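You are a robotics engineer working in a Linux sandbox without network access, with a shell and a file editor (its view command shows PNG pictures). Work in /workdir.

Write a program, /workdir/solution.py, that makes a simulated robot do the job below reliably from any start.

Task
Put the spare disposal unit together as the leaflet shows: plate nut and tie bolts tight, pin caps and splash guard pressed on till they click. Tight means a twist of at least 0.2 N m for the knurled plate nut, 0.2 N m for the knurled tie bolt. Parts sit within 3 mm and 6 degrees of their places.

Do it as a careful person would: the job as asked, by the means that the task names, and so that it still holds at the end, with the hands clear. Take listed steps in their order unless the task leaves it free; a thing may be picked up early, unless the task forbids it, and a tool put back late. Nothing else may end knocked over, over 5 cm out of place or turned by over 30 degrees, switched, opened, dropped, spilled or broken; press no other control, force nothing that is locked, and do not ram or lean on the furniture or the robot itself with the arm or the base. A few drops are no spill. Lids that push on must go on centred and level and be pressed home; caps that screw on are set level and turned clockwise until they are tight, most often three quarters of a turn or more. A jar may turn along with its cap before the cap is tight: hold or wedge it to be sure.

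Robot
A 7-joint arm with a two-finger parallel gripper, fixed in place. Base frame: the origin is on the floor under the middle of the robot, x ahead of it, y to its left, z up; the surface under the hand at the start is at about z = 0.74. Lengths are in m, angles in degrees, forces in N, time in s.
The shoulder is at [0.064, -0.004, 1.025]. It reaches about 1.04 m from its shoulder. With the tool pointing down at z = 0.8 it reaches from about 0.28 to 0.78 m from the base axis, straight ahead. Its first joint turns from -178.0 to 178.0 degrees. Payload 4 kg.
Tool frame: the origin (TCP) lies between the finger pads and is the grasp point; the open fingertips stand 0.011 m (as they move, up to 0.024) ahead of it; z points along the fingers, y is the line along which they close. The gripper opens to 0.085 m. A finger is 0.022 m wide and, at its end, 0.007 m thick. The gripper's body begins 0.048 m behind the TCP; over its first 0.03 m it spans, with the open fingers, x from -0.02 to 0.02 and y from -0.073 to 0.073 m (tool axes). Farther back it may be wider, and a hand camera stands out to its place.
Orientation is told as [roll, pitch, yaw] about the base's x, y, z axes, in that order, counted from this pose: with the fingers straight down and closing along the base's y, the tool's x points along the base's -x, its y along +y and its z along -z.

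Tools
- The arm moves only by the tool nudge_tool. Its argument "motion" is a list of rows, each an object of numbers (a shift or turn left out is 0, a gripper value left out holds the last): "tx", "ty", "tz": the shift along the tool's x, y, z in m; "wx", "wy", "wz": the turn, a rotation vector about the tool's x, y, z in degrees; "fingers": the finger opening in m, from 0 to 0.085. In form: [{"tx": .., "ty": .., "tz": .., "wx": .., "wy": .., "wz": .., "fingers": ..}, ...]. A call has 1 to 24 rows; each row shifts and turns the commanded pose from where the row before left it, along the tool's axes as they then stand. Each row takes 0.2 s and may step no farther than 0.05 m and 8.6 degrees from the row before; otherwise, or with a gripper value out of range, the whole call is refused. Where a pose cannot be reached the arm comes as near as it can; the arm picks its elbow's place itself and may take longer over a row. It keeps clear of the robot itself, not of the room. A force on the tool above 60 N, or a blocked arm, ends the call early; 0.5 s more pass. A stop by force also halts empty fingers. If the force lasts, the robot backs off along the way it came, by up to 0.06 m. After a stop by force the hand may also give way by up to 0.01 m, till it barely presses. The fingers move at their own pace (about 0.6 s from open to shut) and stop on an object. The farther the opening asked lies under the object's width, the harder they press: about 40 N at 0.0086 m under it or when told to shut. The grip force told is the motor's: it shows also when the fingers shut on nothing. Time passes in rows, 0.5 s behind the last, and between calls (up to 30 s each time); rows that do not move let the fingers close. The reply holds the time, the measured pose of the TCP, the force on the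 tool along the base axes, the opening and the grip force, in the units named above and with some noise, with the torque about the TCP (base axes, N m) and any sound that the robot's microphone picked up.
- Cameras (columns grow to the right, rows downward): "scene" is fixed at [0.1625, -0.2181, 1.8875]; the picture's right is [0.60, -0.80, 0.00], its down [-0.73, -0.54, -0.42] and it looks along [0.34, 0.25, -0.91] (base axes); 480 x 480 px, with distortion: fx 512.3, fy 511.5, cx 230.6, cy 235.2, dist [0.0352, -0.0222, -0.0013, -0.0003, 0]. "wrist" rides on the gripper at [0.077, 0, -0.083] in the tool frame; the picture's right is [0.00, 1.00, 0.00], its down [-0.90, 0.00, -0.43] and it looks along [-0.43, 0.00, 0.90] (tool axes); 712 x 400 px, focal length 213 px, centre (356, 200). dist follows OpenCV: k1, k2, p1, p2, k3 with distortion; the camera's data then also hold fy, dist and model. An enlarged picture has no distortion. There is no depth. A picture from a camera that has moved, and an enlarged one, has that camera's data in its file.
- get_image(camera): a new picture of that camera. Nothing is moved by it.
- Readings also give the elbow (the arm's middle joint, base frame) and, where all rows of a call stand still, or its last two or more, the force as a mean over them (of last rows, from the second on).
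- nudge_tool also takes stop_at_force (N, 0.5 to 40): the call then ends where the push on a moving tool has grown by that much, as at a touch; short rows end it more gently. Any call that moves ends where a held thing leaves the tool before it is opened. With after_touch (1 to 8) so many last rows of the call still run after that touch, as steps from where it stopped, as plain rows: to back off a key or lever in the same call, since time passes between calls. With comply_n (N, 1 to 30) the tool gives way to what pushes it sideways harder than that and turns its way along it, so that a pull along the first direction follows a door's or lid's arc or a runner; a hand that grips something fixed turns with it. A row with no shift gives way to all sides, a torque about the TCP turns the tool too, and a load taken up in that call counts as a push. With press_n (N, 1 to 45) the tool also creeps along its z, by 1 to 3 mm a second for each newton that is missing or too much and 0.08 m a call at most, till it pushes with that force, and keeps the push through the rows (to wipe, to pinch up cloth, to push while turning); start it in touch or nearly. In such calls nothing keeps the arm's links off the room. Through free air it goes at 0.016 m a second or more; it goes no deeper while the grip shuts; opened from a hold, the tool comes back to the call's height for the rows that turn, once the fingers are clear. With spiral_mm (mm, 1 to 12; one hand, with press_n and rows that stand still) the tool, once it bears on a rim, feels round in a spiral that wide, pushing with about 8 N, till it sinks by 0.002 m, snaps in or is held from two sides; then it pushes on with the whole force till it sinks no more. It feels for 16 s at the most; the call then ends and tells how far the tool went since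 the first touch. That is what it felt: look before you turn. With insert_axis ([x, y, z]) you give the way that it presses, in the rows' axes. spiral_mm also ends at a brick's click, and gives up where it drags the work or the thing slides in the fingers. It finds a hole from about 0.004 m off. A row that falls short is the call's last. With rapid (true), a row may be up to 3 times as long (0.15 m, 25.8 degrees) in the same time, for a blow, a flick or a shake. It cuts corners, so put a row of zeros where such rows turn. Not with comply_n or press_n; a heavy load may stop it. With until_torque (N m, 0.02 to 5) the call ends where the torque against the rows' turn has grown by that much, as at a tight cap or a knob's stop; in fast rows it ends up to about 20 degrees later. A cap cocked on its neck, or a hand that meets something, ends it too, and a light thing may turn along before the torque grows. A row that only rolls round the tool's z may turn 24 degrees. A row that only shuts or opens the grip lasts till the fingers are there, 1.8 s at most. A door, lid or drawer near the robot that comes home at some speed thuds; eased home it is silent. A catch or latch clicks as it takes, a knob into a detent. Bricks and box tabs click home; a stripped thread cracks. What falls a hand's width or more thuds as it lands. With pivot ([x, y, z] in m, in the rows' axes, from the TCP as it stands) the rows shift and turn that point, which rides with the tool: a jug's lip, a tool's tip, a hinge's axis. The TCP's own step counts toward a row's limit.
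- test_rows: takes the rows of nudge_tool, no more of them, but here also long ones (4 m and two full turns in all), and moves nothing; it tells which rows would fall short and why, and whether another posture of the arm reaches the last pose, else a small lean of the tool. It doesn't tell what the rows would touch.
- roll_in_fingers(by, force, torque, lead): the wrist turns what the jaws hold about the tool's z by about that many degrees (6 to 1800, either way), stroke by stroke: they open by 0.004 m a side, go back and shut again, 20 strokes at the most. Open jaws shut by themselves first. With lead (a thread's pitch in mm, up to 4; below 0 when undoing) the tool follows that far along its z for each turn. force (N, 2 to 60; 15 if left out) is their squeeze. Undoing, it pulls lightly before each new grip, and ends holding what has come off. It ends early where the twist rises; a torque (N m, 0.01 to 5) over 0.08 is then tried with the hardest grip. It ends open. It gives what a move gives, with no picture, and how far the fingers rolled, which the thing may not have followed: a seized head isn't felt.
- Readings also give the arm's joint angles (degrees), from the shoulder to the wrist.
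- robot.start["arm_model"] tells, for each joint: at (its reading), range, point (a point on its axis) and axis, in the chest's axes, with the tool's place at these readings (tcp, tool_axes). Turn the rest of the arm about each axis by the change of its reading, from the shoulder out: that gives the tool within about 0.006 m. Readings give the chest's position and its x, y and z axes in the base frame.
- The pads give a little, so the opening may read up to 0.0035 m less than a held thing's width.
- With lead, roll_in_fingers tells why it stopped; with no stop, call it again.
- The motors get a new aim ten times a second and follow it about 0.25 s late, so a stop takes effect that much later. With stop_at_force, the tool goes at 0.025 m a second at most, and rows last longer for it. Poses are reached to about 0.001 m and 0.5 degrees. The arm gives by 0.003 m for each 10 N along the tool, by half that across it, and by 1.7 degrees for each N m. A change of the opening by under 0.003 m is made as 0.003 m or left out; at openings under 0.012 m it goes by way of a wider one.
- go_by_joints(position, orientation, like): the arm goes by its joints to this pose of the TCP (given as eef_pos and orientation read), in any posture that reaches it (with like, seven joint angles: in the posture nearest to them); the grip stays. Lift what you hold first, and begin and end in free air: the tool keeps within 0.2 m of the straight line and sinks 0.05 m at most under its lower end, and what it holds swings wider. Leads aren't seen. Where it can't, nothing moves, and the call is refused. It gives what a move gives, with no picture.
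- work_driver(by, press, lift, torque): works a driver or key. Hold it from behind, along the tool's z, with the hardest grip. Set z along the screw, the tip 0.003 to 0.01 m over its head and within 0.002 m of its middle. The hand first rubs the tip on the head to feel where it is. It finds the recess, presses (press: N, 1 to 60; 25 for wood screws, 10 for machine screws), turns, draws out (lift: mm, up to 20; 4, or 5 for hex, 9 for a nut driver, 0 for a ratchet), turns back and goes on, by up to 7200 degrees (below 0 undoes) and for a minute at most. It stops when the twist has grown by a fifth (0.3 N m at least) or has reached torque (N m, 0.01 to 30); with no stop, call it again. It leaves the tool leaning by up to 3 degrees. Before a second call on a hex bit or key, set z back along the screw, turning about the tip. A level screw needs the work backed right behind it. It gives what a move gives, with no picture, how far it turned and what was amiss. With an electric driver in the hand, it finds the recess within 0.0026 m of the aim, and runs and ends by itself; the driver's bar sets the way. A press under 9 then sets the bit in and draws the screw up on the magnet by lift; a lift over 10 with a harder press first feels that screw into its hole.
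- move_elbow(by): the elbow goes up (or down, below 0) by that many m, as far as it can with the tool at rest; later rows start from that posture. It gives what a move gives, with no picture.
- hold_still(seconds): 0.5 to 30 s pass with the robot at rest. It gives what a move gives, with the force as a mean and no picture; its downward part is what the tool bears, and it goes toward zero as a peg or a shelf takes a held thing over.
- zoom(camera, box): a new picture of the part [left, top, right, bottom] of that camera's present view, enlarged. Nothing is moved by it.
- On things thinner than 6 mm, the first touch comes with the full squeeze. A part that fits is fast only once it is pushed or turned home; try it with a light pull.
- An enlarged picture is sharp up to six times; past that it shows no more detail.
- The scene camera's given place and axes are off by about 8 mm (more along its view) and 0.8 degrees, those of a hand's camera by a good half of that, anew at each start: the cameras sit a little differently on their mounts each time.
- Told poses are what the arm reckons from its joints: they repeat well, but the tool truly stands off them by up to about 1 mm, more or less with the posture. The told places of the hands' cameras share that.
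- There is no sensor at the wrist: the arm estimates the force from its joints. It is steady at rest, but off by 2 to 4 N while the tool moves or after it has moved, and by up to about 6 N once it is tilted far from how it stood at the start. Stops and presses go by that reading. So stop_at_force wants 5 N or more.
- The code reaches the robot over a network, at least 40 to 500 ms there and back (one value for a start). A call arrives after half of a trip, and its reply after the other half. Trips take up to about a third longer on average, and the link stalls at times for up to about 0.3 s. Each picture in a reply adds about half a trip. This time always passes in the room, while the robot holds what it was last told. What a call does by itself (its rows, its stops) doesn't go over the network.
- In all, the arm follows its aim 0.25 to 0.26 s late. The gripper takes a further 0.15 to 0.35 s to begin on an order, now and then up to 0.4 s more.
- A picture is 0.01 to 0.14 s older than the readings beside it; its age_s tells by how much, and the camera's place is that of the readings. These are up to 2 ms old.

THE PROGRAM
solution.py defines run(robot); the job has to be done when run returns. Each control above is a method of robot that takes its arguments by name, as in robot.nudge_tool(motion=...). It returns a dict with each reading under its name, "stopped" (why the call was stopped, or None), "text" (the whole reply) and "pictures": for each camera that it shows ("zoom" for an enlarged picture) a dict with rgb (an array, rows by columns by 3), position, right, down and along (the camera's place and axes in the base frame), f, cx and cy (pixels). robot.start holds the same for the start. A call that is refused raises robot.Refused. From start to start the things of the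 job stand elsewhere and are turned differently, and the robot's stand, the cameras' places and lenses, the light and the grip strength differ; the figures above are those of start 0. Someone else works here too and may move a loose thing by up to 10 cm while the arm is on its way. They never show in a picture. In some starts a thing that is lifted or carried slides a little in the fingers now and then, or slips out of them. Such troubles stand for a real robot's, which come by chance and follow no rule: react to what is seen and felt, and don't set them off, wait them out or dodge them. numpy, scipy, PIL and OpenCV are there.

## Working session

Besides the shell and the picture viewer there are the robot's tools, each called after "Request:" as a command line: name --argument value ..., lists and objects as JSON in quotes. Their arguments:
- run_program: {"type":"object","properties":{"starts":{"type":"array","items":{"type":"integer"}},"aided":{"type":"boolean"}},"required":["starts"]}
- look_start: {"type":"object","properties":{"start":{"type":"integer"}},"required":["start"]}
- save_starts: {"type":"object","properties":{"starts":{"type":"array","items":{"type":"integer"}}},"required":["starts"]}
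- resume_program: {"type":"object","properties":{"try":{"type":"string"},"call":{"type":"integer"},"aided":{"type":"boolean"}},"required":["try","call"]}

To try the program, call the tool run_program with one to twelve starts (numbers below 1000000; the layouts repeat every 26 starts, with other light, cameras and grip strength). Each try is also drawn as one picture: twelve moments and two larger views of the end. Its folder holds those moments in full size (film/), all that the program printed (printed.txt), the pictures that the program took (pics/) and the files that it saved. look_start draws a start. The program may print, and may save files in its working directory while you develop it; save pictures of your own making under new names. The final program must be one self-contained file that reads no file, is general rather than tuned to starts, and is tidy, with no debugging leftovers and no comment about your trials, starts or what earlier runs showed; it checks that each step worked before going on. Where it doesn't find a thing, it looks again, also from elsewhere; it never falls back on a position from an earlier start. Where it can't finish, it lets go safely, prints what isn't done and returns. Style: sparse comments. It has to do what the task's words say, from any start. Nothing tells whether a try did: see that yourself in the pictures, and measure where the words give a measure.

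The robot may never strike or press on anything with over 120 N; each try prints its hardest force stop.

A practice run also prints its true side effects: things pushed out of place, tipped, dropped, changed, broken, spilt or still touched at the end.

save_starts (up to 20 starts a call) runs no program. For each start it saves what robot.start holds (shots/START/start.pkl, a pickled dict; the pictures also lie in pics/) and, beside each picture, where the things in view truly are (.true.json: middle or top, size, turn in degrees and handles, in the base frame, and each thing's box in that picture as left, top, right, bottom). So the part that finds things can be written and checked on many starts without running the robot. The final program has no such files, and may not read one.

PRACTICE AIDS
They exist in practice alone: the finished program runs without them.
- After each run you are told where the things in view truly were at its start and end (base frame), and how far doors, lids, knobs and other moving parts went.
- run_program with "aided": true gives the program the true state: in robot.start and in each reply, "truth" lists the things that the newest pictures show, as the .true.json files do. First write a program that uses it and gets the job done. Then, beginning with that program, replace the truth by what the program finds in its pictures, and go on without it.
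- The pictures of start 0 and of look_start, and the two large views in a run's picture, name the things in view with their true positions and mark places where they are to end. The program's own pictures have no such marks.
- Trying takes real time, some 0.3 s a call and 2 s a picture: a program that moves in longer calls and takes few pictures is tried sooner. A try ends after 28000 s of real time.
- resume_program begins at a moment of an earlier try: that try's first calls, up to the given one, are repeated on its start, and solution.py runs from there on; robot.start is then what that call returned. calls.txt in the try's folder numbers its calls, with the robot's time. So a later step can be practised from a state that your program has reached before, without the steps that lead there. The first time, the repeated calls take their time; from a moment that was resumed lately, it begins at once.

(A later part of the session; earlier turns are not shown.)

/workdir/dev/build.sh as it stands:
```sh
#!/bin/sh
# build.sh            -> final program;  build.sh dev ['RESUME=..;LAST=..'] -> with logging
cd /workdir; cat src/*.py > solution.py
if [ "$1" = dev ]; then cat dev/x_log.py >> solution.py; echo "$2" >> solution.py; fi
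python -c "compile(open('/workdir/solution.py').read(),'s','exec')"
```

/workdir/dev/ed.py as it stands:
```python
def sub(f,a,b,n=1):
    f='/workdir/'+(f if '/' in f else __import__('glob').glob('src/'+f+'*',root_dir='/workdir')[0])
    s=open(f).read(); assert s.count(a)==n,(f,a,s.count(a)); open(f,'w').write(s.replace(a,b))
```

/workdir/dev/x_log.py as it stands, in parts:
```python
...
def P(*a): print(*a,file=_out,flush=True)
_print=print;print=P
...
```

```bash
cd /workdir && cat src/f_bench.py src/g_job.py; cat dev/lib.py dev/ed.py
```

```text
# ---------------------------------------------------------------- what stands where

COUNTS = {"bolt": 3, "cap": 2, "lug": 2}
WIDE = [170, 38, 542, 247]
CUBE = np.array(list(itertools.product((-1, 1), repeat=3)))


class Thing:
    def __init__(self, kind, T):
        self.kind, self.shape, self.T = kind, SHAPES[kind], T
        self.on_unit = kind == "motor"

    @property
    def middle(self):
        return apply(self.T, self.shape.ball[0])

    @property
    def points(self):
        return apply(self.T, self.shape.points[::3])

    def clearance(self, balls):
        near = np.linalg.norm(balls[:, :3] - self.middle, axis=1) < balls[:, 3] + self.shape.ball[1] + 40
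        if not near.any():
            return 40.0
        return (self.shape.distance(apply(inv(self.T), balls[near, :3])) - balls[near, 3]).min()

    def overlaps(self, other):
        core = self.middle + 0.85 * (self.points - self.middle)
        return max(np.mean(other.shape.distance(apply(inv(other.T), p)) < 1) for p in (core, self.points)) > 0.25


class Bench:
    """The things on the table, how to see them and how to move among them."""

    def __init__(self, robot):
        self.arm = Arm(robot)
        self.camera = HandCamera(self.arm)
        self.scene = View(robot.start["pictures"]["scene"])
        self.things, self.area = [], None
        self.held, self.grasp = None, None

    def all(self, kind):
        return [t for t in self.things if t.kind == kind]

    def the(self, kind):
        return self.all(kind)[0]

    def missing(self):
        return [kind for kind in LOOKS if len(self.all(kind)) < COUNTS.get(kind, 1)]

    # ---- moving

    def clearance(self, tools, opening, but=None):
        """The least gap that the hand, and what it holds, leaves at any of these poses."""
        balls = hand_balls(opening)
        if self.held:
            load = apply(self.grasp, self.held.shape.points[::4])
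            balls = np.vstack([balls, np.c_[load, np.zeros(len(load))]])
        balls = np.vstack([np.c_[apply(T, balls[:, :3]), balls[:, 3]] for T in tools])
        gaps = [t.clearance(balls) for t in self.things if t not in (self.held, but)]
        gaps.append((balls[:, 2] - balls[:, 3] - TABLE)[balls[:, 3] > 5].min())
        if self.area is not None:
            wrists = (apply(T, -self.arm.hand * UP)[:2].tolist() for T in tools)
            gaps += [140 + cv2.pointPolygonTest(self.area, wrist, True) for wrist in wrists]
        return min(gaps)

    def within_reach(self, T):
        """That pose, drawn in or pushed out till the arm reaches it."""
        wrist = apply(T, -self.arm.hand * UP) - self.arm.shoulder
        way = polar(-5 if np.linalg.norm(wrist) > 600 else 5, bearing(wrist))
        return next((shifted(T, i * way) for i in range(70) if self.arm.room(shifted(T, i * way)) > -3), T)

    def travel(self, goal, fingers=None):
        """Goes to a pose in free air, over whatever is in the way."""
        arm = self.arm
        opening = max(arm.opening, fingers or 0)
        wanted = min(25, self.clearance([arm.aim, goal], opening) - 3)
        for level in np.arange(min(arm.aim[2, 3], goal[2, 3]), TABLE + 480, 25):
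            a, b = (self.within_reach(raised(T, max(0, level - T[2, 3]))) for T in (arm.aim, goal))
            if arm.joints(a) is None or arm.joints(b) is None:
                continue
            if self.clearance(arm.line(a, 10) + arm.swing(a, b) + arm.line(goal, 10, b), opening) >= wanted:
                break
        else:
            raise Trouble("there is no free way for the arm")
        if gap(arm.aim, a)[0] > 1 or fingers and abs(fingers - arm.opening) > 2:
            arm.move(a, fingers=fingers)
        arm.go(b)
        arm.move(goal)

    # ---- looking

    def screen(self, view, but=None):
        view.screens[1:] = [(t.shape, t.T, 0.4) for t in self.things if t is not but and t.kind != "rack"]
        return view

    def look_at(self, thing, margin=6.0):
        if self.held:
            self.held.T = self.arm.tool @ self.grasp
        points = (thing.points[::2, None] + margin * CUBE).reshape(-1, 3)
        view = self.camera.look(points, most=2.8 if thing.kind == "nut" else 6.0)
        if self.held:
            self.held.T = view.tool @ self.grasp
        return self.screen(view, thing)

    def look_down(self, place, height):
        """A wide view from above that place."""
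        side = math.copysign(90, self.arm.reply["joint angles"][6])
        R = rotz(bearing(place[:2] - self.arm.shoulder[:2]) - side) @ DOWN @ rot([0, 10, 0])
        self.travel(self.within_reach(pose([*place[:2], TABLE + height] - R @ MOUNT[:3, 3], R)), 85)
        return self.camera.look(box=WIDE)

    def take_stock(self, views, kinds=LOOKS):
        """Adds the missing things that these views show."""
        for kind in (k for k in self.missing() if k in kinds):
            found = [f for view in views for f in detect(self.screen(view), kind) if f[0] >= 1]
            for _, T in sorted(found, key=lambda f: -f[0]):
                thing = Thing(kind, T)
                if kind in self.missing() and not any(thing.overlaps(t) for t in self.things if t.kind != "rack"):
                    self.things.append(thing)
                    if kind == "gasket" and T[2, 3] > TABLE + RACK / 2:
                        self.things = [t for t in self.things if t.kind != "rack"]
                        self.things.append(Thing("rack", pose([*T[:2, 3], TABLE])))

    def sweep(self, outward=0.0):
        """Wide views along an arc over the table."""
        middle = self.scene.on_level(self.scene.centre, TABLE) - self.arm.shoulder
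        radius = np.clip(np.linalg.norm(middle[:2]), 420, 600) + outward
        way = math.copysign(1, bearing(middle) - bearing(self.arm.aim[:3, 3] - self.arm.shoulder))
        return [self.look_down(self.arm.shoulder + polar(radius, bearing(middle) + way * turn), 430)
                for turn in range(-60, 61, 20)]

    def search(self, kind, near):
        """Looks for a missing thing from above a place, from round it, and then all over the table."""
        count, motor = len(self.all(kind)), self.the("motor").middle
        places = [] if near is None else [near] + [near + polar(110, a) for a in (0, 120, 240)]
        for place in places + [motor + polar(170, a) for a in range(0, 360, 72)]:
            self.take_stock([self.look_down(place, 330)], [kind])
            if len(self.all(kind)) > count:
                return
        for outward in (-90, 60):
            self.take_stock(self.sweep(outward), [kind])
            if len(self.all(kind)) > count:
                return
        raise Trouble("it was not found")

    def calibrate(self, views):
        """Finds how the hand camera really sits, from views of the motor from all sides."""
        motor = self.the("motor")
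        views = [v for v in views if share_in_view(self.screen(v, motor), motor.shape, motor.T) > 0.8]
        facing = bearing(motor.T[:3, 3] - self.arm.shoulder)
        side = math.copysign(1, self.arm.reply["joint angles"][6])
        for turn, lean, height in ((140, 0, 175), (50, 10, 190), (-50, 0, 175), (-140, -10, 200)):
            R = rotz(facing - side * turn) @ DOWN @ rot([0, lean, 0])
            self.travel(self.within_reach(pose(motor.T[:3, 3] + polar(-15, facing, height), R)))
            views.append(self.look_at(motor, 10))
        for span in (24, 3):
            sightings = []
            for view in views:
                poses = [shifted(motor.T, z * view.camera[:3, 2]) for z in range(-span, span + 1, 3)]
                T = scan(view, motor.shape, poses, span, 1.2, view.camera[:3, :2].T)
                sightings.append(fit([view], motor.shape, T, [5, 5, 5, 0.7, 0.7, 1.5], (8, 6, 5, 4, 3, 2, 2),
                                     pivot=apply(T, 105 * UP)))
            scores = np.array([agreement(v, motor.shape, T) for v, T in zip(views, sightings)])
            good = np.flatnonzero(scores > 0.75 * scores.max())
            self.camera.correction, motor.T = solve_mount([views[i] for i in good], [sightings[i] for i in good])
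            for view in views:
                view.camera = view.told @ self.camera.correction
        motor.T = max((motor.T @ pose(R=rotz(turn)) for turn in (0, 120, 240)),
                      key=lambda T: sum(agreement(v, OUTLET, T @ OUTLET_PLACE, 2.5) for v in views))

    def survey(self):
        views = []
        for outward in (0, -110, 80):
            views += self.sweep(outward)
            self.take_stock(views, ["motor"])
            if self.all("motor"):
                break
        else:
            raise Trouble("the motor was not found")
        self.calibrate(views)
        for view in views:
            view.camera = view.told @ self.camera.correction
        motor = self.the("motor")
        self.take_stock(views, ["gasket"])
        before = (self.all("gasket") or [motor])[0].middle
        self.things.append(Thing("leaflet", find_leaflet(views + [self.scene], before, bearing(motor.middle) - 90)))
        self.take_stock(views)
        feet = np.vstack([t.points[t.points[:, 2] < TABLE + 30] for t in self.things] + [self.arm.shoulder])
        self.area = cv2.convexHull(feet[:, :2].astype(np.float32))


# ---------------------------------------------------------------- handling the parts

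# Where the fingers close (distance from the axis, width, height of their tips), the part's height and period
# of turn, what it goes on and at which height, and how far above that it starts to engage and is let go.
Part = namedtuple("Part", "name radius width tips height period base seat entry release")
PARTS = {
    "seal": Part("shaft seal", 0, 30, 1.5, 8, 0, "motor", 85.5, 36.5, 0),
    "plate": Part("turning plate", 0, 28, 5.5, 22, 180, "motor", 93.5, 28.5, 0),
    "nut": Part("plate nut", 0, 26, 8, 20, 0, "motor", 108.6, 13.5, 9),
    "lug": Part("swivel lug", 0, 26.8, 2, 10, 180, "plate", 4, 18, 0),
    "cap": Part("pin cap", 0, 14, 3, 11, 0, "plate", 14.3, 8, 0),
    "ring": Part("slotted ring", 48.9, 5.3, 22, 35, 15, "motor", 85.5, 19.5, 0),
    "gasket": Part("gasket", 56.4, 11.2, 1.8, 5.5, 0, "motor", 105, 15.5, 14.2),
    "hopper": Part("hopper", 39.8, 6.4, 64, 86, 120, "motor", 110.5, 13.5, 0),
    "bolt": Part("tie bolt", 0, 25, 75, 88, 0, "hopper", -14, 68, 6),
    "mount": Part("mounting ring", 48.9, 13.4, 4, 9, 0, "hopper", 54, 32, 28.6),
    "guard": Part("splash guard", 33.2, 30.6, 6, 16, 45, "hopper", 75, 11, 0),
}
Plan = namedtuple("Plan", "grasp seat")
LEANS = (0, -8, 8, -15, 15, -22, 22, -30, 30, -38, 38)


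def grips(thing, leans):
    """Tool poses that take hold of a resting part, leaning by these angles from its axis."""
    part, T = PARTS[thing.kind], thing.T
    tip, lying = finger_tip(part.width), tilt_of(T) > 45
    sides = (90, 270) if thing.kind == "lug" else np.arange(0, 360, 15) + 7.5 * (thing.kind == "plate")
    for side, flip, lean in itertools.product(sides, (0, 180) if part.radius else (0,), leans):
        R = T[:3, :3] @ rotz(side - 90 + flip) @ DOWN @ rot([0, lean, 0])
        if abs(R[2, 1]) > 0.12 or R[2, 2] > -0.5:
            continue
        middle = apply(T, polar(part.radius, side, (part.tips + part.height) / 2))
        floor = middle[2] - part.width / 2 + 2 if lying else apply(T, polar(part.radius, side, part.tips))[2]
        along = np.clip(-12 * R[2, 0], -3, 3)
        depth = (middle[2] - floor - (11 - abs(along)) * abs(R[2, 0])) / -R[2, 2]
        yield pose(middle - R @ [along, 0, tip - depth], R)


def turned(seat, period):
    return [seat @ pose(R=rotz(turn)) for turn in range(0, 360, period or 15)]


def aligned(seat, T, period):
    """The seat, turned as near to a part's pose as that part's symmetry allows."""
    turn = rotvec(seat[:3, :3].T @ T[:3, :3])[2]
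    return seat @ pose(R=rotz(period * round(turn / period) if period else turn))


class Job(Bench):
    def __init__(self, robot):
        super().__init__(robot)
        self.lost = {}

    def over_unit(self, seat):
        """How far above its seat a part clears the whole unit."""
        return max(t.points[:, 2].max() for t in self.things if t.on_unit) + 12 - seat[2, 3]

    def strain(self, T, rise):
        room = min(self.arm.room(T), self.arm.room(raised(T, rise)))
        return math.inf if room < 0 else 0.1 * max(0, 10 - room) + ((180 - tilt_of(T)) / 20) ** 1.5

    def crowding(self, T, opening, rise):
        room = self.clearance([raised(T, h) for h in (0, 3, rise / 3, 2 * rise / 3, rise)], opening)
        return math.inf if room < 0.7 else 0.4 * max(0, 3.5 - room)

    def plan(self, thing, seats, leans, stop=0.0):
        """The easiest grasp that also lets the hand bring the part down to stop above one of the seats."""
        part, arm, options, known = PARTS[thing.kind], self.arm, [], {}

        def once(measure, T, *more):
            key = (measure.__name__, *np.round(T[:3].ravel(), 2))
            if key not in known:
                known[key] = measure(T, *more)
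            return known[key]

        rise = self.over_unit(seats[0]) - stop
        for pick in grips(thing, leans):
            grasp, strain = inv(pick) @ thing.T, self.strain(pick, 45)
            for seat in seats if strain < math.inf else ():
                place = raised(seat, stop) @ inv(grasp)
                cost = strain + once(self.strain, place, rise)
                if cost < math.inf:
                    roll = [arm.reply["joint angles"][6], once(arm.joints, pick)[6], once(arm.joints, place)[6]]
                    options.append((cost + np.abs(np.diff(roll)).sum() / 400, pick, place, Plan(grasp, seat)))
        least, best = math.inf, None
        for cost, pick, place, plan in sorted(options, key=lambda o: o[0]):
            if cost >= least:
                break
            cost += once(self.crowding, pick, part.width + 10, 45)
            if cost < least:
                cost += once(self.crowding, place, part.width + 8, rise)
            if cost < least:
                least, best = cost, plan
        return best

    def lose(self, thing, why):
        self.things.remove(thing)
        self.lost[thing.kind], self.held = thing.middle, None
        raise Trouble(why)

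    def pick(self, thing, plan):
        part, arm = PARTS[thing.kind], self.arm
        self.travel(raised(thing.T @ inv(plan.grasp), 45), part.width + 10)
        view = self.look_at(thing, 10)
        T = settle(view, thing.kind, scan(view, thing.shape, [thing.T], 6, 0.6))
        if likeness(view, thing.kind, T) < 1:
            self.lose(thing, "it is not where it was")
        thing.T = T
        goal = T @ inv(plan.grasp)
        above = raised(goal, 28)
        if arm.feel(arm.line(above) + arm.line(goal, 5, above), 10):
            self.lose(thing, "the fingers met something")
        arm.grip(part.width - (4 if thing.kind == "seal" else 9))
        self.held, self.grasp = thing, inv(arm.tool) @ T
        if not self.holds():
            self.lose(thing, "the fingers did not close on it")
        arm.move(raised(arm.aim, 45), 20)

    def holds(self):
        width = PARTS[self.held.kind].width
        return max(1, width - 7) < self.arm.opening < width + 3 and self.arm.reply["gripper_force"] > 2

    def check_grasp(self):
        """Sees how the held part sits in the fingers."""
        thing = self.held
        if not self.holds():
            raise Trouble("it slipped out of the fingers")
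        view = self.look_at(thing)
        axes, pivot = view.tool[:3, :3], apply(view.tool, 18 * UP)
        turns = range(-12, 13, 2) if thing.kind == "plate" else [0]
        T = scan(view, thing.shape, [thing.T @ pose(R=rotz(a)) for a in turns], 1.5, 0.3, axes[:, :2].T)
        T = fit([view], thing.shape, T, [1, 0.5, 1, 1, 2, 1], (8, 6, 4, 3, 2, 2), axes, pivot)
        self.grasp, thing.T = inv(view.tool) @ T, T

    def seat_of(self, base, local):
        """Where a seat is, as seen from the hand's present place."""
        return fit([self.look_at(base)], base.shape, base.T, [0.4, 0.4, 0.4, 0, 0, 0], (4, 3, 2, 2)) @ local

    def release(self, rise):
        thing, arm = self.held, self.arm
        thing.T, self.held = arm.tool @ self.grasp, None
        arm.grip(PARTS[thing.kind].width + 8)
        arm.move(raised(arm.aim, rise), 15)

    def recover(self):
        arm = self.arm
        if self.held and not self.holds():
            self.held.T = arm.tool @ self.grasp
            self.things.remove(self.held)
            self.lost[self.held.kind], self.held = self.held.middle, None
        if not self.held:
            arm.grip(arm.opening + 12)
        arm.move(self.within_reach(raised(arm.aim, 40)), 15)

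    def install(self, kind, place):
        for attempt in range(4):
            try:
                return self.attempt(kind, place)
            except Trouble:
                self.recover()
                if self.held:
                    raise
        raise Trouble("gave up")

    def attempt(self, kind, place):
        part, arm = PARTS[kind], self.arm
        base, local = self.the(part.base), pose([*place[:2], part.seat])
        leans = [*range(-110, 11, 10), *range(70, 111, 10)] if kind == "bolt" else LEANS
        if all(t.on_unit for t in self.all(kind)):
            self.search(kind, self.lost.get(kind))
        thing = min((t for t in self.all(kind) if not t.on_unit), key=lambda t: apart(t.T, base.T))
        plan = self.plan(thing, turned(base.T @ local, part.period), leans, part.release)
        if plan is None:
            raise Trouble("no grasp")
        self.pick(thing, plan)
        rise = self.over_unit(plan.seat)
        self.travel(raised(plan.seat, rise) @ inv(self.grasp))
        arm.move(raised(plan.seat, part.entry + 8) @ inv(self.grasp), 20)
        self.check_grasp()
        seat = aligned(self.seat_of(base, local), thing.T, part.period)
        goal = seat @ inv(self.grasp)
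        arm.move(raised(goal, part.entry + 3))
        arm.feel(arm.line(raised(goal, part.release if kind in ("gasket", "mount") else 0), 2), 7)
        if kind in ("cap", "guard"):
            arm.feel(arm.line(raised(goal, -14), 1.2), 28)
        print("DEPTH", kind, (arm.tool[:3, 3] - goal[:3, 3]).round(2))
        self.release(30)
        thing.on_unit = True
        if part.release == 0 or kind in ("gasket", "mount"):
            thing.T = seat
        view = self.look_at(thing)
        thing.T = fit([view], thing.shape, thing.T, [1, 1, 2, 1, 1, 2 if part.period else 0])
        if kind in ("nut", "bolt"):
            self.tighten(thing, seat)

    def tighten(self, thing, seat):
        part, arm = PARTS[thing.kind], self.arm
        thing.T = pose([*seat[:2, 3], thing.T[2, 3]])
        goal = min(grips(thing, [0]), key=lambda T: self.strain(T, 25) + abs(arm.joints(T)[6]) / 100)
        self.travel(raised(goal, 25), part.width + 10)
        arm.feel(arm.line(goal, 5), 10)
        for _ in range(5):
            arm.call("roll_in_fingers", by=1800, torque=0.35, lead=1.5)
            if arm.reply["stopped"]:
                break
        arm.aim = arm.tool
        arm.move(raised(arm.aim, 30), 15)
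        thing.T = fit([self.look_at(thing)], thing.shape, seat, [1, 1, 2, 0, 0, 0])


STEPS = [("seal", (0, 0)), ("plate", (0, 0)), ("nut", (0, 0)),
         *((kind, polar(PIN_RADIUS, side)) for kind in ("lug", "cap") for side in (0, 180)),
         ("ring", (0, 0)), ("gasket", (0, 0)), ("hopper", (0, 0)),
         *(("bolt", polar(EAR_RADIUS, ear)) for ear in EARS), ("mount", (0, 0)), ("guard", (0, 0))]


def run(robot):
    job = Job(robot)
    job.survey()
    for step in STEPS:
        job.install(*step)
import glob,json,sys,pickle,os
for _f in sorted(glob.glob('/workdir/src/*.py')): exec(compile(open(_f).read(),_f,'exec'))
np.set_printoptions(precision=2,suppress=True,linewidth=170)
def loadpic(f):
    p=json.load(open(f[:-4]+'.json'));p['rgb']=cv2.imread(f)[...,::-1].copy();return p
def draw(v,items,scale=1):
    im=cv2.resize(v.rgb,None,fx=scale,fy=scale,interpolation=cv2.INTER_CUBIC)
    for sh,T in items:
        P,uv,n=v.outline(sh,T)
        if not len(P): continue
        d,w=v.match(uv,n,3)
        for p,ok in zip(uv,(abs(d)<1.5)&(w>.4)):
            cv2.circle(im,tuple(int(x) for x in np.round(((p+.5)*scale-.5)*8)),9,(0,255,0) if ok else (255,0,255),-1,cv2.LINE_AA,3)
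    return im
def sheet(ims,cols,out='/tmp/a.png',scale=1):
    h=max(i.shape[0] for i in ims);w=max(i.shape[1] for i in ims)
    M=np.zeros((h*((len(ims)+cols-1)//cols),w*cols,3),np.uint8)
    for k,i in enumerate(ims): M[k//cols*h:k//cols*h+i.shape[0],k%cols*w:k%cols*w+i.shape[1]]=i
    if scale!=1: M=cv2.resize(M,None,fx=scale,fy=scale,interpolation=cv2.INTER_AREA)
    cv2.imwrite(out,M[...,::-1])
def loadfits(run):
    out=[]
    for d in sorted(glob.glob('/workdir/runs/'+run)):
        if os.path.exists(d+'/fits.pkl'):
            for f in pickle.load(open(d+'/fits.pkl','rb')): f['run']=d.split('/')[-1];out.append(f)
    return out
def fitview(f):
    C=f['camera']
    rgb=cv2.imdecode(f['png'],1) if 'png' in f else cv2.imread(f"/workdir/runs/{f['run']}/pics/{f['n']-f.get('off',0):03d}_zoom.png")[...,::-1].copy()
    return View(dict(rgb=rgb,f=f['f'],cx=f['centre'][0]+.5,cy=f['centre'][1]+.5,position=C[:3,3]/1000,right=C[:3,0],down=C[:3,1],along=C[:3,2]),tool=f['tool'],
      screens=[(finger_shape(f['opening']),T,.6) if k=='fingers' else (SHAPES[k],T,.4) for k,T in f['screens']])
def sub(f,a,b,n=1):
    f='/workdir/'+(f if '/' in f else __import__('glob').glob('src/'+f+'*',root_dir='/workdir')[0])
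    s=open(f).read(); assert s.count(a)==n,(f,a,s.count(a)); open(f,'w').write(s.replace(a,b))
```

```bash
cd /workdir/dev && python -c "
from ed import sub
sub('dev/x_log.py','def P(*a): print(*a,file=_out,flush=True)\n_print=print;print=P','_print=print\ndef P(*a): _print(*a,file=_out,flush=True)\nprint=P')
" && ./build.sh dev && cd /tmp && python -c "
import importlib.util
s=importlib.util.spec_from_file_location('s','/workdir/solution.py');m=importlib.util.module_from_spec(s);s.loader.exec_module(m);m.P('x')" && cat /tmp/out.txt; python -m pyflakes /workdir/solution.py 2>&1 | head
```

```text
x
python3.13: No module named pyflakes
```

Request:
run_program --starts '[0,4,7]' --aided true

```text
start 0: the program ran to its end; ended at 965 s after 352 calls; force stops 0; side effects: none; picture: runs/012_start0/film.png
truly, at the start (base frame, m): shaft seal middle [0.337, 0.489, 0.744], turned 115.0 degrees; turning plate middle [0.603, 0.298, 0.751], turned -171.0 degrees; swivel lug middle [0.382, 0.075, 0.745], turned -40.0 degrees; swivel lug middle [0.354, 0.37, 0.745], turned -10.0 degrees; slotted ring middle [0.451, 0.419, 0.757], turned 179.0 degrees; green gasket middle [0.605, 0.46, 0.755], turned -100.0 degrees; black hopper middle [0.637, -0.054, 0.783], turned -172.0 degrees; mounting ring middle [0.435, -0.316, 0.744], turned -5.0 degrees; knurled plate nut middle [0.691, 0.164, 0.75], turned 135.0 degrees; splash guard middle [0.613, -0.303, 0.748], turned 148.0 degrees; red pin cap middle [0.486, 0.315, 0.745], turned -180.0 degrees; red pin cap middle [0.43, 0.537, 0.745], turned 90.0 degrees; knurled tie bolt middle [0.506, -0.093, 0.748], turned 137.0 degrees; knurled tie bolt middle [0.525, -0.03, 0.748], turned -25.0 degrees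; knurled tie bolt middle [0.432, -0.198, 0.748], turned -140.0 degrees; disposal unit motor middle [0.511, 0.145, 0.802], turned -90.0 degrees
truly, at the end (base frame, m): turning plate middle [0.526, 0.15, 0.844], turned -90.0 degrees; swivel lug middle [0.525, 0.12, 0.842], turned -90.0 degrees; slotted ring middle [0.525, 0.15, 0.842], turned 150.0 degrees; green gasket middle [0.525, 0.15, 0.848], turned -115.0 degrees; black hopper middle [0.51, 0.149, 0.895], turned -90.0 degrees; mounting ring middle [0.526, 0.149, 0.91], turned 54.0 degrees; splash guard middle [0.525, 0.15, 0.941], turned -164.0 degrees; red pin cap middle [0.526, 0.119, 0.853], turned 46.0 degrees; knurled tie bolt middle [0.565, 0.081, 0.879], turned 53.0 degrees; knurled tie bolt middle [0.433, -0.149, 0.748], turned 15.0 degrees; knurled tie bolt middle [0.567, 0.218, 0.889], turned 12.0 degrees; disposal unit motor middle [0.512, 0.145, 0.802], turned -90.0 degrees; bolt block middle [0.38, -0.05, 0.76], turned -90.0 degrees; ring rest middle [0.605, 0.459, 0.746], turned -100.0 degrees; leaflet middle [0.792, 0.42, 0.873], turned -90.0 degrees

start 4: the program ran to its end; ended at 520 s after 194 calls; force stops 0; side effects: none; picture: runs/012_start4/film.png
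truly, at the start (base frame, m): shaft seal middle [0.525, 0.582, 0.744], turned -114.0 degrees; turning plate middle [0.607, 0.311, 0.751], turned -95.0 degrees; swivel lug middle [0.453, 0.326, 0.745], turned -45.0 degrees; swivel lug middle [0.465, 0.105, 0.745], turned 85.0 degrees; slotted ring middle [0.558, 0.468, 0.757], turned -84.0 degrees; green gasket middle [0.708, 0.456, 0.755], turned -83.0 degrees; black hopper middle [0.701, -0.042, 0.783], turned -5.0 degrees; mounting ring middle [0.481, -0.317, 0.744], turned -45.0 degrees; knurled plate nut middle [0.743, 0.194, 0.75], turned 61.0 degrees; splash guard middle [0.679, -0.251, 0.748], turned -120.0 degrees; red pin cap middle [0.622, 0.566, 0.745], turned 154.0 degrees; red pin cap middle [0.428, 0.411, 0.745], turned 42.0 degrees; knurled tie bolt middle [0.426, -0.114, 0.748], turned 162.0 degrees; knurled tie bolt middle [0.565, -0.166, 0.748], turned -28.0 degrees; knurled tie bolt middle [0.569, -0.041, 0.748], turned 11.0 degrees; bolt block middle [0.48, -0.05, 0.76], turned -90.0 degrees
truly, at the end (base frame, m): turning plate middle [0.625, 0.15, 0.844], turned -90.0 degrees; swivel lug middle [0.625, 0.119, 0.842], turned -89.0 degrees; swivel lug middle [0.625, 0.181, 0.842], turned 90.0 degrees; slotted ring middle [0.626, 0.15, 0.842], turned -90.0 degrees; green gasket middle [0.708, 0.456, 0.755], turned -83.0 degrees; black hopper middle [0.701, -0.042, 0.783], turned -5.0 degrees; mounting ring middle [0.481, -0.317, 0.744], turned -45.0 degrees; knurled plate nut middle [0.625, 0.15, 0.859], turned 49.0 degrees; splash guard middle [0.679, -0.251, 0.748], turned -120.0 degrees; red pin cap middle [0.625, 0.119, 0.853], turned -173.0 degrees; red pin cap middle [0.625, 0.181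, 0.853], turned 19.0 degrees; knurled tie bolt middle [0.426, -0.114, 0.748], turned 162.0 degrees; knurled tie bolt middle [0.565, -0.166, 0.748], turned -28.0 degrees; knurled tie bolt middle [0.569, -0.041, 0.748], turned 11.0 degrees; disposal unit motor middle [0.611, 0.145, 0.802], turned -90.0 degrees; bolt block middle [0.48, -0.05, 0.76], turned -90.0 degrees
 File "solution.py", line 1179, in install
    raise Trouble("gave up")
<run_path>.Trouble: gave up

start 7: the program ran to its end; ended at 410 s after 274 calls; force stops 0; side effects: none; picture: runs/012_start7/film.png
truly, at the start (base frame, m): shaft seal middle [0.43, 0.124, 0.744], turned 80.0 degrees; turning plate middle [0.51, 0.209, 0.751], turned -92.0 degrees; swivel lug middle [0.377, 0.043, 0.745], turned -95.0 degrees; swivel lug middle [0.429, 0.073, 0.745], turned -174.0 degrees; slotted ring middle [0.5, 0.412, 0.757], turned -9.0 degrees; green gasket middle [0.65, 0.287, 0.755], turned -94.0 degrees; black hopper middle [0.764, -0.16, 0.783], turned 103.0 degrees; mounting ring middle [0.496, -0.41, 0.744], turned 6.0 degrees; knurled plate nut middle [0.415, 0.177, 0.75], turned 134.0 degrees; splash guard middle [0.716, -0.398, 0.748], turned -65.0 degrees; red pin cap middle [0.409, 0.439, 0.745], turned -60.0 degrees; red pin cap middle [0.418, 0.255, 0.745], turned -35.0 degrees; knurled tie bolt middle [0.379, -0.35, 0.748], turned 67.0 degrees; knurled tie bolt middle [0.42, -0.04, 0.748], turned 127.0 degrees; knurled tie bolt middle [0.534, -0.297, 0.748], turned 166.0 degrees; bolt block middle [0.43, -0.2, 0.76], turned -90.0 degrees
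truly, at the end (base frame, m): shaft seal middle [0.43, 0.124, 0.744], turned 80.0 degrees; turning plate middle [0.51, 0.209, 0.751], turned -92.0 degrees; swivel lug middle [0.377, 0.043, 0.745], turned -95.0 degrees; swivel lug middle [0.429, 0.073, 0.745], turned -174.0 degrees; slotted ring middle [0.5, 0.412, 0.757], turned -9.0 degrees; green gasket middle [0.65, 0.287, 0.755], turned -94.0 degrees; black hopper middle [0.764, -0.16, 0.783], turned 103.0 degrees; mounting ring middle [0.496, -0.41, 0.744], turned 6.0 degrees; knurled plate nut middle [0.415, 0.177, 0.75], turned 134.0 degrees; splash guard middle [0.716, -0.398, 0.748], turned -65.0 degrees; red pin cap middle [0.409, 0.439, 0.745], turned -60.0 degrees; red pin cap middle [0.418, 0.255, 0.745], turned -35.0 degrees; knurled tie bolt middle [0.379, -0.35, 0.748], turned 67.0 degrees; knurled tie bolt middle [0.42, -0.04, 0.748], turned 127.0 degrees; knurled tie bolt middle [0.534, -0.297, 0.748], turned 166.0 degrees
 File "solution.py", line 1179, in install
    raise Trouble("gave up")
<run_path>.Trouble: gave up
```

```bash
cd /workdir/runs; grep -v '^   #' 012_start0/out.txt | cut -c1-190 | sed -e 's/ tool d=.*ag=/ ag=/' | grep -v '^== attempt' | head -190
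```

```text
 stock 6.8s motor[536 142 801] missing ['hopper', 'block', 'guard', 'gasket', 'ring', 'mount', 'plate', 'bolt', 'nut', 'seal', 'cap', 'lug']
 calib [-0.6   2.34  0.34] [ 0.27  0.14 -0.19] [524.53 150.33 739.97] tilt 0.0 yaw -90.0
 stock 0.9s gasket[604 459 755] rack[604 459 746] missing ['hopper', 'block', 'guard', 'ring', 'mount', 'plate', 'bolt', 'nut', 'seal', 'cap', 'lug']
 stock 47.4s leaflet[783 425 870] hopper[652 -74 782] block[379 -50 760] guard[ 613 -303  746] ring[450 419 756] mount[ 435 -315  744] plate[603 298 749] bolt[528 -30 749] bolt[ 431 -196  74
== install seal (call 33, real 96)
 plan seal [336.58 488.41 741.08] tilt 0.0 yaw -0.0 pick lean 0 q=[ 60.  51.   0.  81.  -0.  48. -30.] place lean 0 q=[ 18.  36.   0.  94.   0.  50. -33.] 0.3s
 fit#37 pick seal [336.33 488.75 740.53] tilt 0.0 yaw 0.0 d=[-0.25 -0.27 -0.56] ag=0.85 n=274
 TROUBLE in attempt a move fell short (the held thing left the tool; the commanded pose is now the measured one)
== recover (call 42, real 112)
== search seal (call 44, real 114)
 stock 0.0s seal[362 467 745] missing []
 plan seal [361.59 466.58 740.96] tilt 0.0 yaw -0.0 pick lean 0 q=[  57.   51.    0.   82.   -0.   47. -102.] place lean 0 q=[  18.   36.    0.   94.    0.   50. -108.] 0.3s
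 fit#52 pick seal [361.39 466.4  740.34] tilt 0.0 yaw -0.0 d=[-0.2   0.42 -0.62] ag=0.87 n=274
 fit#60 check_grasp seal [524.43 151.48 869.09] tilt 0.4 yaw -45.1 d=[ 0.07  0.66 -0.85] ag=0.88 n=229
 fit#61 seat_of motor [524.5  150.41 740.16] tilt 0.0 yaw -90.0 d=[-0.02  0.08  0.19] ag=0.85 n=652
DEPTH seal [-0.22  0.57  0.21]
 fit#66 attempt seal [524.36 150.37 825.19] tilt 0.2 yaw -45.1 d=[-0.14 -0.04 -0.47] ag=0.89 n=169
 truth [([525.0, 151.0, 829.0], 50.0)]
== install plate (call 66, real 136)
 plan plate [602.71 298.27 738.41] tilt 0.0 yaw 8.6 pick lean 0 q=[ 29.  58.   0.  65.  -0.  57. -73.] place lean 0 q=[18. 35.  0. 93.  0. 51. 20.] 0.1s
 fit#70 pick plate [601.8  298.14 739.33] tilt 0.0 yaw 8.6 d=[ 0.28 -0.13  0.92] ag=0.89 n=449
 fit#78 check_grasp plate [524.78 149.42 870.73] tilt 0.2 yaw 90.2 d=[0.38 0.11 0.59] ag=0.88 n=364
 fit#79 seat_of motor [524.41 150.42 739.95] tilt 0.0 yaw -90.0 d=[-0.12  0.09 -0.02] ag=0.87 n=494
DEPTH plate [ 0.27 -0.02 -0.33]
 fit#84 attempt plate [525.07 150.15 833.11] tilt 0.1 yaw 89.8 d=[ 0.66 -0.27 -0.34] ag=0.93 n=415
 truth [([526.0, 150.0, 844.0], -90.0)]
== install nut (call 84, real 157)
 plan nut [690.61 164.39 739.  ] tilt 0.0 yaw -0.0 pick lean 0 q=[ 15.  62.   0.  55.  -0.  63. -15.] place lean 0 q=[ 18.  34.   0.  92.   0.  54. -18.] 0.1s
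 fit#88 pick nut [690.05 164.37 738.97] tilt 0.0 yaw -0.0 d=[ 0.04 -0.02 -0.03] ag=0.75 n=221
 fit#96 check_grasp nut [524.45 149.95 870.26] tilt 0.7 yaw -0.0 d=[ 0.29 -0.05  0.68] ag=0.66 n=184
 fit#97 seat_of motor [524.53 150.36 740.05] tilt 0.0 yaw -90.0 d=[0.   0.03 0.08] ag=0.91 n=745
DEPTH nut [-0.46  0.07  9.1 ]
 fit#102 attempt nut [524.49 150.45 858.4 ] tilt 0.2 yaw 0.0 d=[ 0.59 -0.02  0.65] ag=0.69 n=221
== tighten nut (call 102, real 176)
 fit#110 tighten nut [524.37 149.96 849.37] tilt 0.0 yaw -0.0 d=[-0.16 -0.4   0.72] ag=0.70 n=220
 truth [([525.0, 150.0, 859.0], 125.0)]
== install lug (call 110, real 342)
 plan lug [381.39  75.89 740.32] tilt 0.0 yaw 139.7 pick lean 0 q=[ 13.  34.   0. 128.  -0.  18. -54.] place lean 0 q=[  21.   36.    0.   91.    0.   52. -112.] 0.0s
 fit#113 pick lug [381.89  75.25 740.16] tilt 0.0 yaw 140.0 d=[-0.1  -0.04 -0.16] ag=0.94 n=148
 fit#121 check_grasp lug [525.48 182.18 862.12] tilt 0.6 yaw 89.6 d=[-0.14  0.38 -0.69] ag=0.95 n=97
 fit#122 seat_of plate [525.   150.28 832.91] tilt 0.1 yaw 89.8 d=[-0.07  0.14 -0.2 ] ag=0.98 n=399
DEPTH lug [0.1  0.37 0.12]
 fit#127 attempt lug [525.1  181.35 836.89] tilt 0.2 yaw 89.6 d=[-0.03  0.06  0.03] ag=0.87 n=98
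 truth [([525.0, 181.0, 842.0], -90.0), ([354.0, 370.0, 745.0], -10.0)]
== install lug (call 127, real 363)
 plan lug [353.48 369.14 739.79] tilt 0.0 yaw 169.9 pick lean 0 q=[ 51.  43.   0. 101.  -0.  36. -62.] place lean 0 q=[  14.   34.    0.   95.    0.   50. -105.] 0.0s
 fit#131 pick lug [353.07 370.45 739.94] tilt 0.0 yaw 169.8 d=[0.19 0.11 0.14] ag=0.93 n=148
 fit#139 check_grasp lug [524.54 119.35 862.78] tilt 2.4 yaw 90.0 d=[-0.07  0.18 -0.47] ag=0.94 n=97
 fit#140 seat_of plate [525.05 150.14 833.21] tilt 0.1 yaw 89.8 d=[-0.02 -0.01  0.1 ] ag=0.79 n=189
DEPTH lug [0.1  0.42 0.65]
 fit#145 attempt lug [525.28 119.95 835.24] tilt 2.0 yaw 89.7 d=[ 0.37  0.81 -2.02] ag=0.81 n=90
 truth [([525.0, 181.0, 842.0], -90.0), ([526.0, 119.0, 842.0], -90.0)]
== install cap (call 145, real 383)
 plan cap [485.31 314.93 740.41] tilt 0.0 yaw -0.0 pick lean 0 q=[ 37.  48.   0.  88.   0.  43. -97.] place lean 0 q=[ 21.  35.   0.  90.   0.  54. -97.] 0.2s
 fit#149 pick cap [485.71 314.88 740.36] tilt 0.0 yaw -0.0 d=[-0.21 -0.05 -0.05] ag=0.88 n=154
 fit#157 check_grasp cap [524.85 181.   863.48] tilt 1.9 yaw -15.3 d=[ 0.12 -0.19  0.05] ag=0.88 n=110
 fit#158 seat_of plate [525.01 150.06 832.88] tilt 0.1 yaw 89.8 d=[-0.06 -0.09 -0.23] ag=0.98 n=393
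DEPTH cap [ 0.41 -0.18 -2.3 ]
 fit#164 attempt cap [525.22 180.89 847.45] tilt 0.2 yaw -15.3 d=[ 0.11 -0.19  0.32] ag=0.47 n=154
 truth [([526.0, 181.0, 853.0], 172.0), ([430.0, 537.0, 745.0], 90.0)]
== install cap (call 164, real 403)
 plan cap [429.4  535.5  739.06] tilt 0.0 yaw 0.0 pick lean 0 q=[  55.   62.    0.   55.    0.   62. -100.] place lean 0 q=[  14.   33.    0.   94.    0.   52. -105.] 0.2s
 fit#168 pick cap [428.85 536.48 739.48] tilt 0.0 yaw -0.0 d=[ 0.05 -0.21  0.41] ag=0.86 n=154
 fit#176 check_grasp cap [524.79 118.47 864.11] tilt 1.6 yaw -45.3 d=[ 0.05 -0.7   0.72] ag=0.91 n=108
 fit#177 seat_of plate [524.99 150.06 833.16] tilt 0.1 yaw 89.8 d=[-0.08 -0.09  0.05] ag=0.66 n=200
DEPTH cap [ 0.3   0.51 -3.11]
 fit#183 attempt cap [524.93 119.28 847.14] tilt 0.1 yaw -45.3 d=[ 0.09  0.19 -0.37] ag=0.52 n=154
 truth [([525.0, 181.0, 853.0], 174.0), ([526.0, 119.0, 853.0], 46.0)]
== install ring (call 183, real 427)
 plan ring [450.32 418.78 738.86] tilt 0.0 yaw -0.7 pick lean 0 q=[  46.   56.    0.   65.    0.   59. -106.] place lean 0 q=[  16.   40.    0.   82.    0.   58. -106.] 0.4s
 fit#187 pick ring [450.16 419.34 739.85] tilt 0.0 yaw -0.7 d=[ 0.44 -0.04  0.98] ag=0.83 n=665
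 fit#195 check_grasp ring [525.31 150.4  852.2 ] tilt 0.5 yaw -30.3 d=[-0.42  0.23 -0.48] ag=0.91 n=557
 fit#196 seat_of motor [524.45 150.48 739.87] tilt 0.0 yaw -90.0 d=[-0.08  0.15 -0.1 ] ag=0.84 n=346
DEPTH ring [-0.12 -0.23  0.02]
 fit#201 attempt ring [524.58 150.28 825.23] tilt 0.0 yaw -29.8 d=[ 0.13 -0.19 -0.14] ag=0.87 n=480
 truth [([525.0, 150.0, 842.0], 150.0)]
== install gasket (call 201, real 445)
 plan gasket [604.38 458.7  752.21] tilt 0.0 yaw 0.0 pick lean 0 q=[ 40.  62.   0.  53.   0.  65. -85.] place lean 0 q=[ 16.  29.   0. 104.   0.  47. -76.] 0.6s
 fit#205 pick gasket [604.89 459.52 752.17] tilt 0.0 yaw 0.0 d=[-0.09  0.22 -0.03] ag=0.88 n=323
 fit#213 check_grasp gasket [524.16 150.77 868.08] tilt 0.4 yaw -15.1 d=[-0.07  0.02 -0.05] ag=0.87 n=287
 fit#214 seat_of motor [524.7  150.35 739.91] tilt 0.0 yaw -90.0 d=[ 0.17  0.02 -0.06] ag=0.85 n=238
DEPTH gasket [ 0.5  -0.1  14.43]
 fit#219 attempt gasket [524.96 150.05 844.98] tilt 0.2 yaw -15.1 d=[ 0.26 -0.3   0.07] ag=0.77 n=201
 truth [([525.0, 150.0, 848.0], -114.0)]
== install hopper (call 219, real 464)
 plan hopper [637.91 -68.76 739.62] tilt 0.0 yaw 68.1 pick lean 0 q=[ -6.  53.   0.  63.   0.  64. -76.] place lean 0 q=[ 22.  31.   0.  84.   0.  64. -22.] 0.1s
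 fit#223 pick hopper [638.51 -68.94 739.75] tilt 0.0 yaw 68.0 d=[ 0.   -0.19  0.13] ag=0.80 n=525
 fit#231 check_grasp hopper [524.46 150.64 872.14] tilt 0.3 yaw 150.2 d=[0.18 0.13 0.03] ag=0.84 n=474
 fit#232 seat_of motor [524.63 150.37 740.02] tilt 0.0 yaw -90.0 d=[0.1  0.03 0.05] ag=0.94 n=130
DEPTH hopper [-0.    0.42  0.79]
 fit#237 attempt hopper [524.91 150.7  850.94] tilt 0.1 yaw 150.2 d=[0.28 0.34 0.42] ag=0.87 n=504
 truth [([510.0, 151.0, 894.0], -90.0)]
== install bolt (call 237, real 484)
 plan bolt [502.73 -66.59 744.13] tilt 83.5 yaw 55.2 pick lean 4 q=[   2.   46.    0.   95.    4.   42. -130.] place lean 80 q=[-28.  51.   0. 126. -77.  81.  -2.] 0.0s
 fit#241 pick bolt [499.44 -64.17 743.94] tilt 83.5 yaw 55.3 d=[ 0.31  0.03 -0.19] ag=0.51 n=266
 fit#249 check_grasp bolt [445.11 151.28 911.92] tilt 0.4 yaw 75.2 d=[0.28 1.35 0.5 ] ag=0.66 n=225
 fit#250 seat_of hopper [524.87 150.92 850.68] tilt 0.1 yaw 150.2 d=[-0.03  0.22 -0.26] ag=0.67 n=484
DEPTH bolt [-0.15 -0.25 68.31]
 fit#255 attempt bolt [445.07 150.63 905.13] tilt 0.2 yaw 75.3 d=[-0.01  0.17  0.17] ag=0.13 n=248
== tighten bolt (call 255, real 507)
 fit#262 tighten bolt [444.74 150.69 836.31] tilt 0.1 yaw 75.2 d=[-0.14 -0.01 -0.32] ag=0.13 n=141
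 truth [([506.0, -93.0, 748.0], 137.0), ([433.0, -149.0, 748.0], 15.0), ([428.0, -202.0, 748.0], -141.0)]
== install bolt (call 262, real 514)
 plan bolt [ 472.91 -123.48  739.63] tilt 81.0 yaw 43.2 pick lean 41 q=[   7.   66.    0.   62.   23.   87. -152.] place lean 40 q=[-11.  23.   0. 118. -70.  35. -66.] 0.0s
 fit#266 pick bolt [ 475.55 -121.84  739.58] tilt 81.0 yaw 43.7 d=[ 0.25 -0.16 -0.05] ag=0.62 n=244
 fit#274 check_grasp bolt [565.52  82.49 912.91] tilt 0.5 yaw 45.1 d=[-0.24  0.2  -0.24] ag=0.68 n=211
 fit#275 seat_of hopper [524.61 150.8  850.7 ] tilt 0.1 yaw 150.2 d=[-0.29  0.1  -0.23] ag=0.70 n=611
DEPTH bolt [0.29 0.56 5.67]
 fit#281 attempt bolt [565.34  82.18 841.88] tilt 0.2 yaw 45.3 d=[ 0.34 -0.15 -0.47] ag=0.60 n=199
== tighten bolt (call 281, real 549)
 fit#290 tighten bolt [564.69  81.57 836.04] tilt 0.1 yaw 45.1 d=[-0.13 -0.07 -0.65] ag=0.43 n=175
 truth [([565.0, 81.0, 879.0], 52.0), ([433.0, -149.0, 748.0], 15.0), ([428.0, -202.0, 748.0], -141.0)]
== install bolt (call 290, real 848)
 plan bolt [ 460.05 -229.26  742.33] tilt 82.6 yaw 130.9 pick lean 3 q=[-25.  36.   0. 121.   3.  21. -27.] place lean 80 q=[58. 59.  0. 90. 74. 88. 31.] 0.0s
 fit#294 pick bolt [ 453.75 -234.77  741.38] tilt 82.0 yaw 130.6 d=[-0.3  -0.1  -0.95] ag=0.45 n=266
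 fit#302 check_grasp bolt [563.44 219.73 913.23] tilt 1.1 yaw -45.2 d=[-1.12  0.14  0.35] ag=0.60 n=226
 fit#303 seat_of hopper [524.81 150.64 851.2 ] tilt 0.1 yaw 150.2 d=[-0.09 -0.06  0.26] ag=0.17 n=486
DEPTH bolt [-0.33  0.38 70.67]
 fit#308 attempt bolt [564.43 220.06 908.2 ] tilt 0.2 yaw -45.1 d=[-0.06 -0.18  0.21] ag=0.05 n=256
== tighten bolt (call 308, real 885)
 fit#315 tighten bolt [564.53 220.24 837.29] tilt 0.1 yaw -45.2 d=[-0.09  0.19  0.02] ag=0.24 n=140
 truth [([565.0, 81.0, 879.0], 52.0), ([433.0, -149.0, 748.0], 15.0), ([567.0, 218.0, 889.0], 11.0)]
== install mount (call 315, real 897)
 plan mount [ 434.62 -315.45  739.77] tilt 0.0 yaw 0.0 pick lean 0 q=[-34.  44.   0.  98.   0.  37.   4.] place lean 0 q=[24. 29.  0. 89. -0. 61.  7.] 0.6s
 fit#319 pick mount [ 434.95 -315.15  739.93] tilt 0.0 yaw -0.0 d=[-0.27  0.3   0.16] ag=0.90 n=387
 fit#327 check_grasp mount [525.02 150.68 945.08] tilt 0.5 yaw 60.1 d=[-0.15 -0.09  0.28] ag=0.83 n=321
 fit#328 seat_of hopper [524.74 150.83 850.94] tilt 0.1 yaw 150.2 d=[-0.17  0.12  0.  ] ag=0.48 n=249
DEPTH mount [ 0.59 -0.47 28.9 ]
 fit#333 attempt mount [524.9  150.13 905.18] tilt 0.4 yaw 60.1 d=[ 0.19 -0.66  0.24] ag=0.54 n=164
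 truth [([525.0, 149.0, 910.0], 54.0)]
== install guard (call 333, real 934)
 plan guard [ 612.7  -302.5   737.95] tilt 0.0 yaw 12.4 pick lean 0 q=[-26.  58.   0.  64.  -0.  58.   8.] place lean 0 q=[22. 28.  0. 87. -0. 65.  8.] 0.2s
 fit#337 pick guard [ 612.19 -302.49  739.61] tilt 0.0 yaw 12.5 d=[0.69 0.01 1.66] ag=0.77 n=304
 fit#345 check_grasp guard [525.04 149.91 945.67] tilt 0.6 yaw 59.6 d=[-0.13  0.16  0.61] ag=0.72 n=231
 fit#346 seat_of hopper [524.73 150.74 851.01] tilt 0.1 yaw 150.2 d=[-0.17  0.04  0.08] ag=0.52 n=190
DEPTH guard [ 0.39  0.53 -2.54]
 fit#352 attempt guard [524.79 150.81 926.68] tilt 0.4 yaw 59.8 d=[0.1  0.12 0.66] ag=0.36 n=274
 truth [([525.0, 150.0, 941.0], -164.0)]
END real 984.1406161785126 cpu 58.134015412
```

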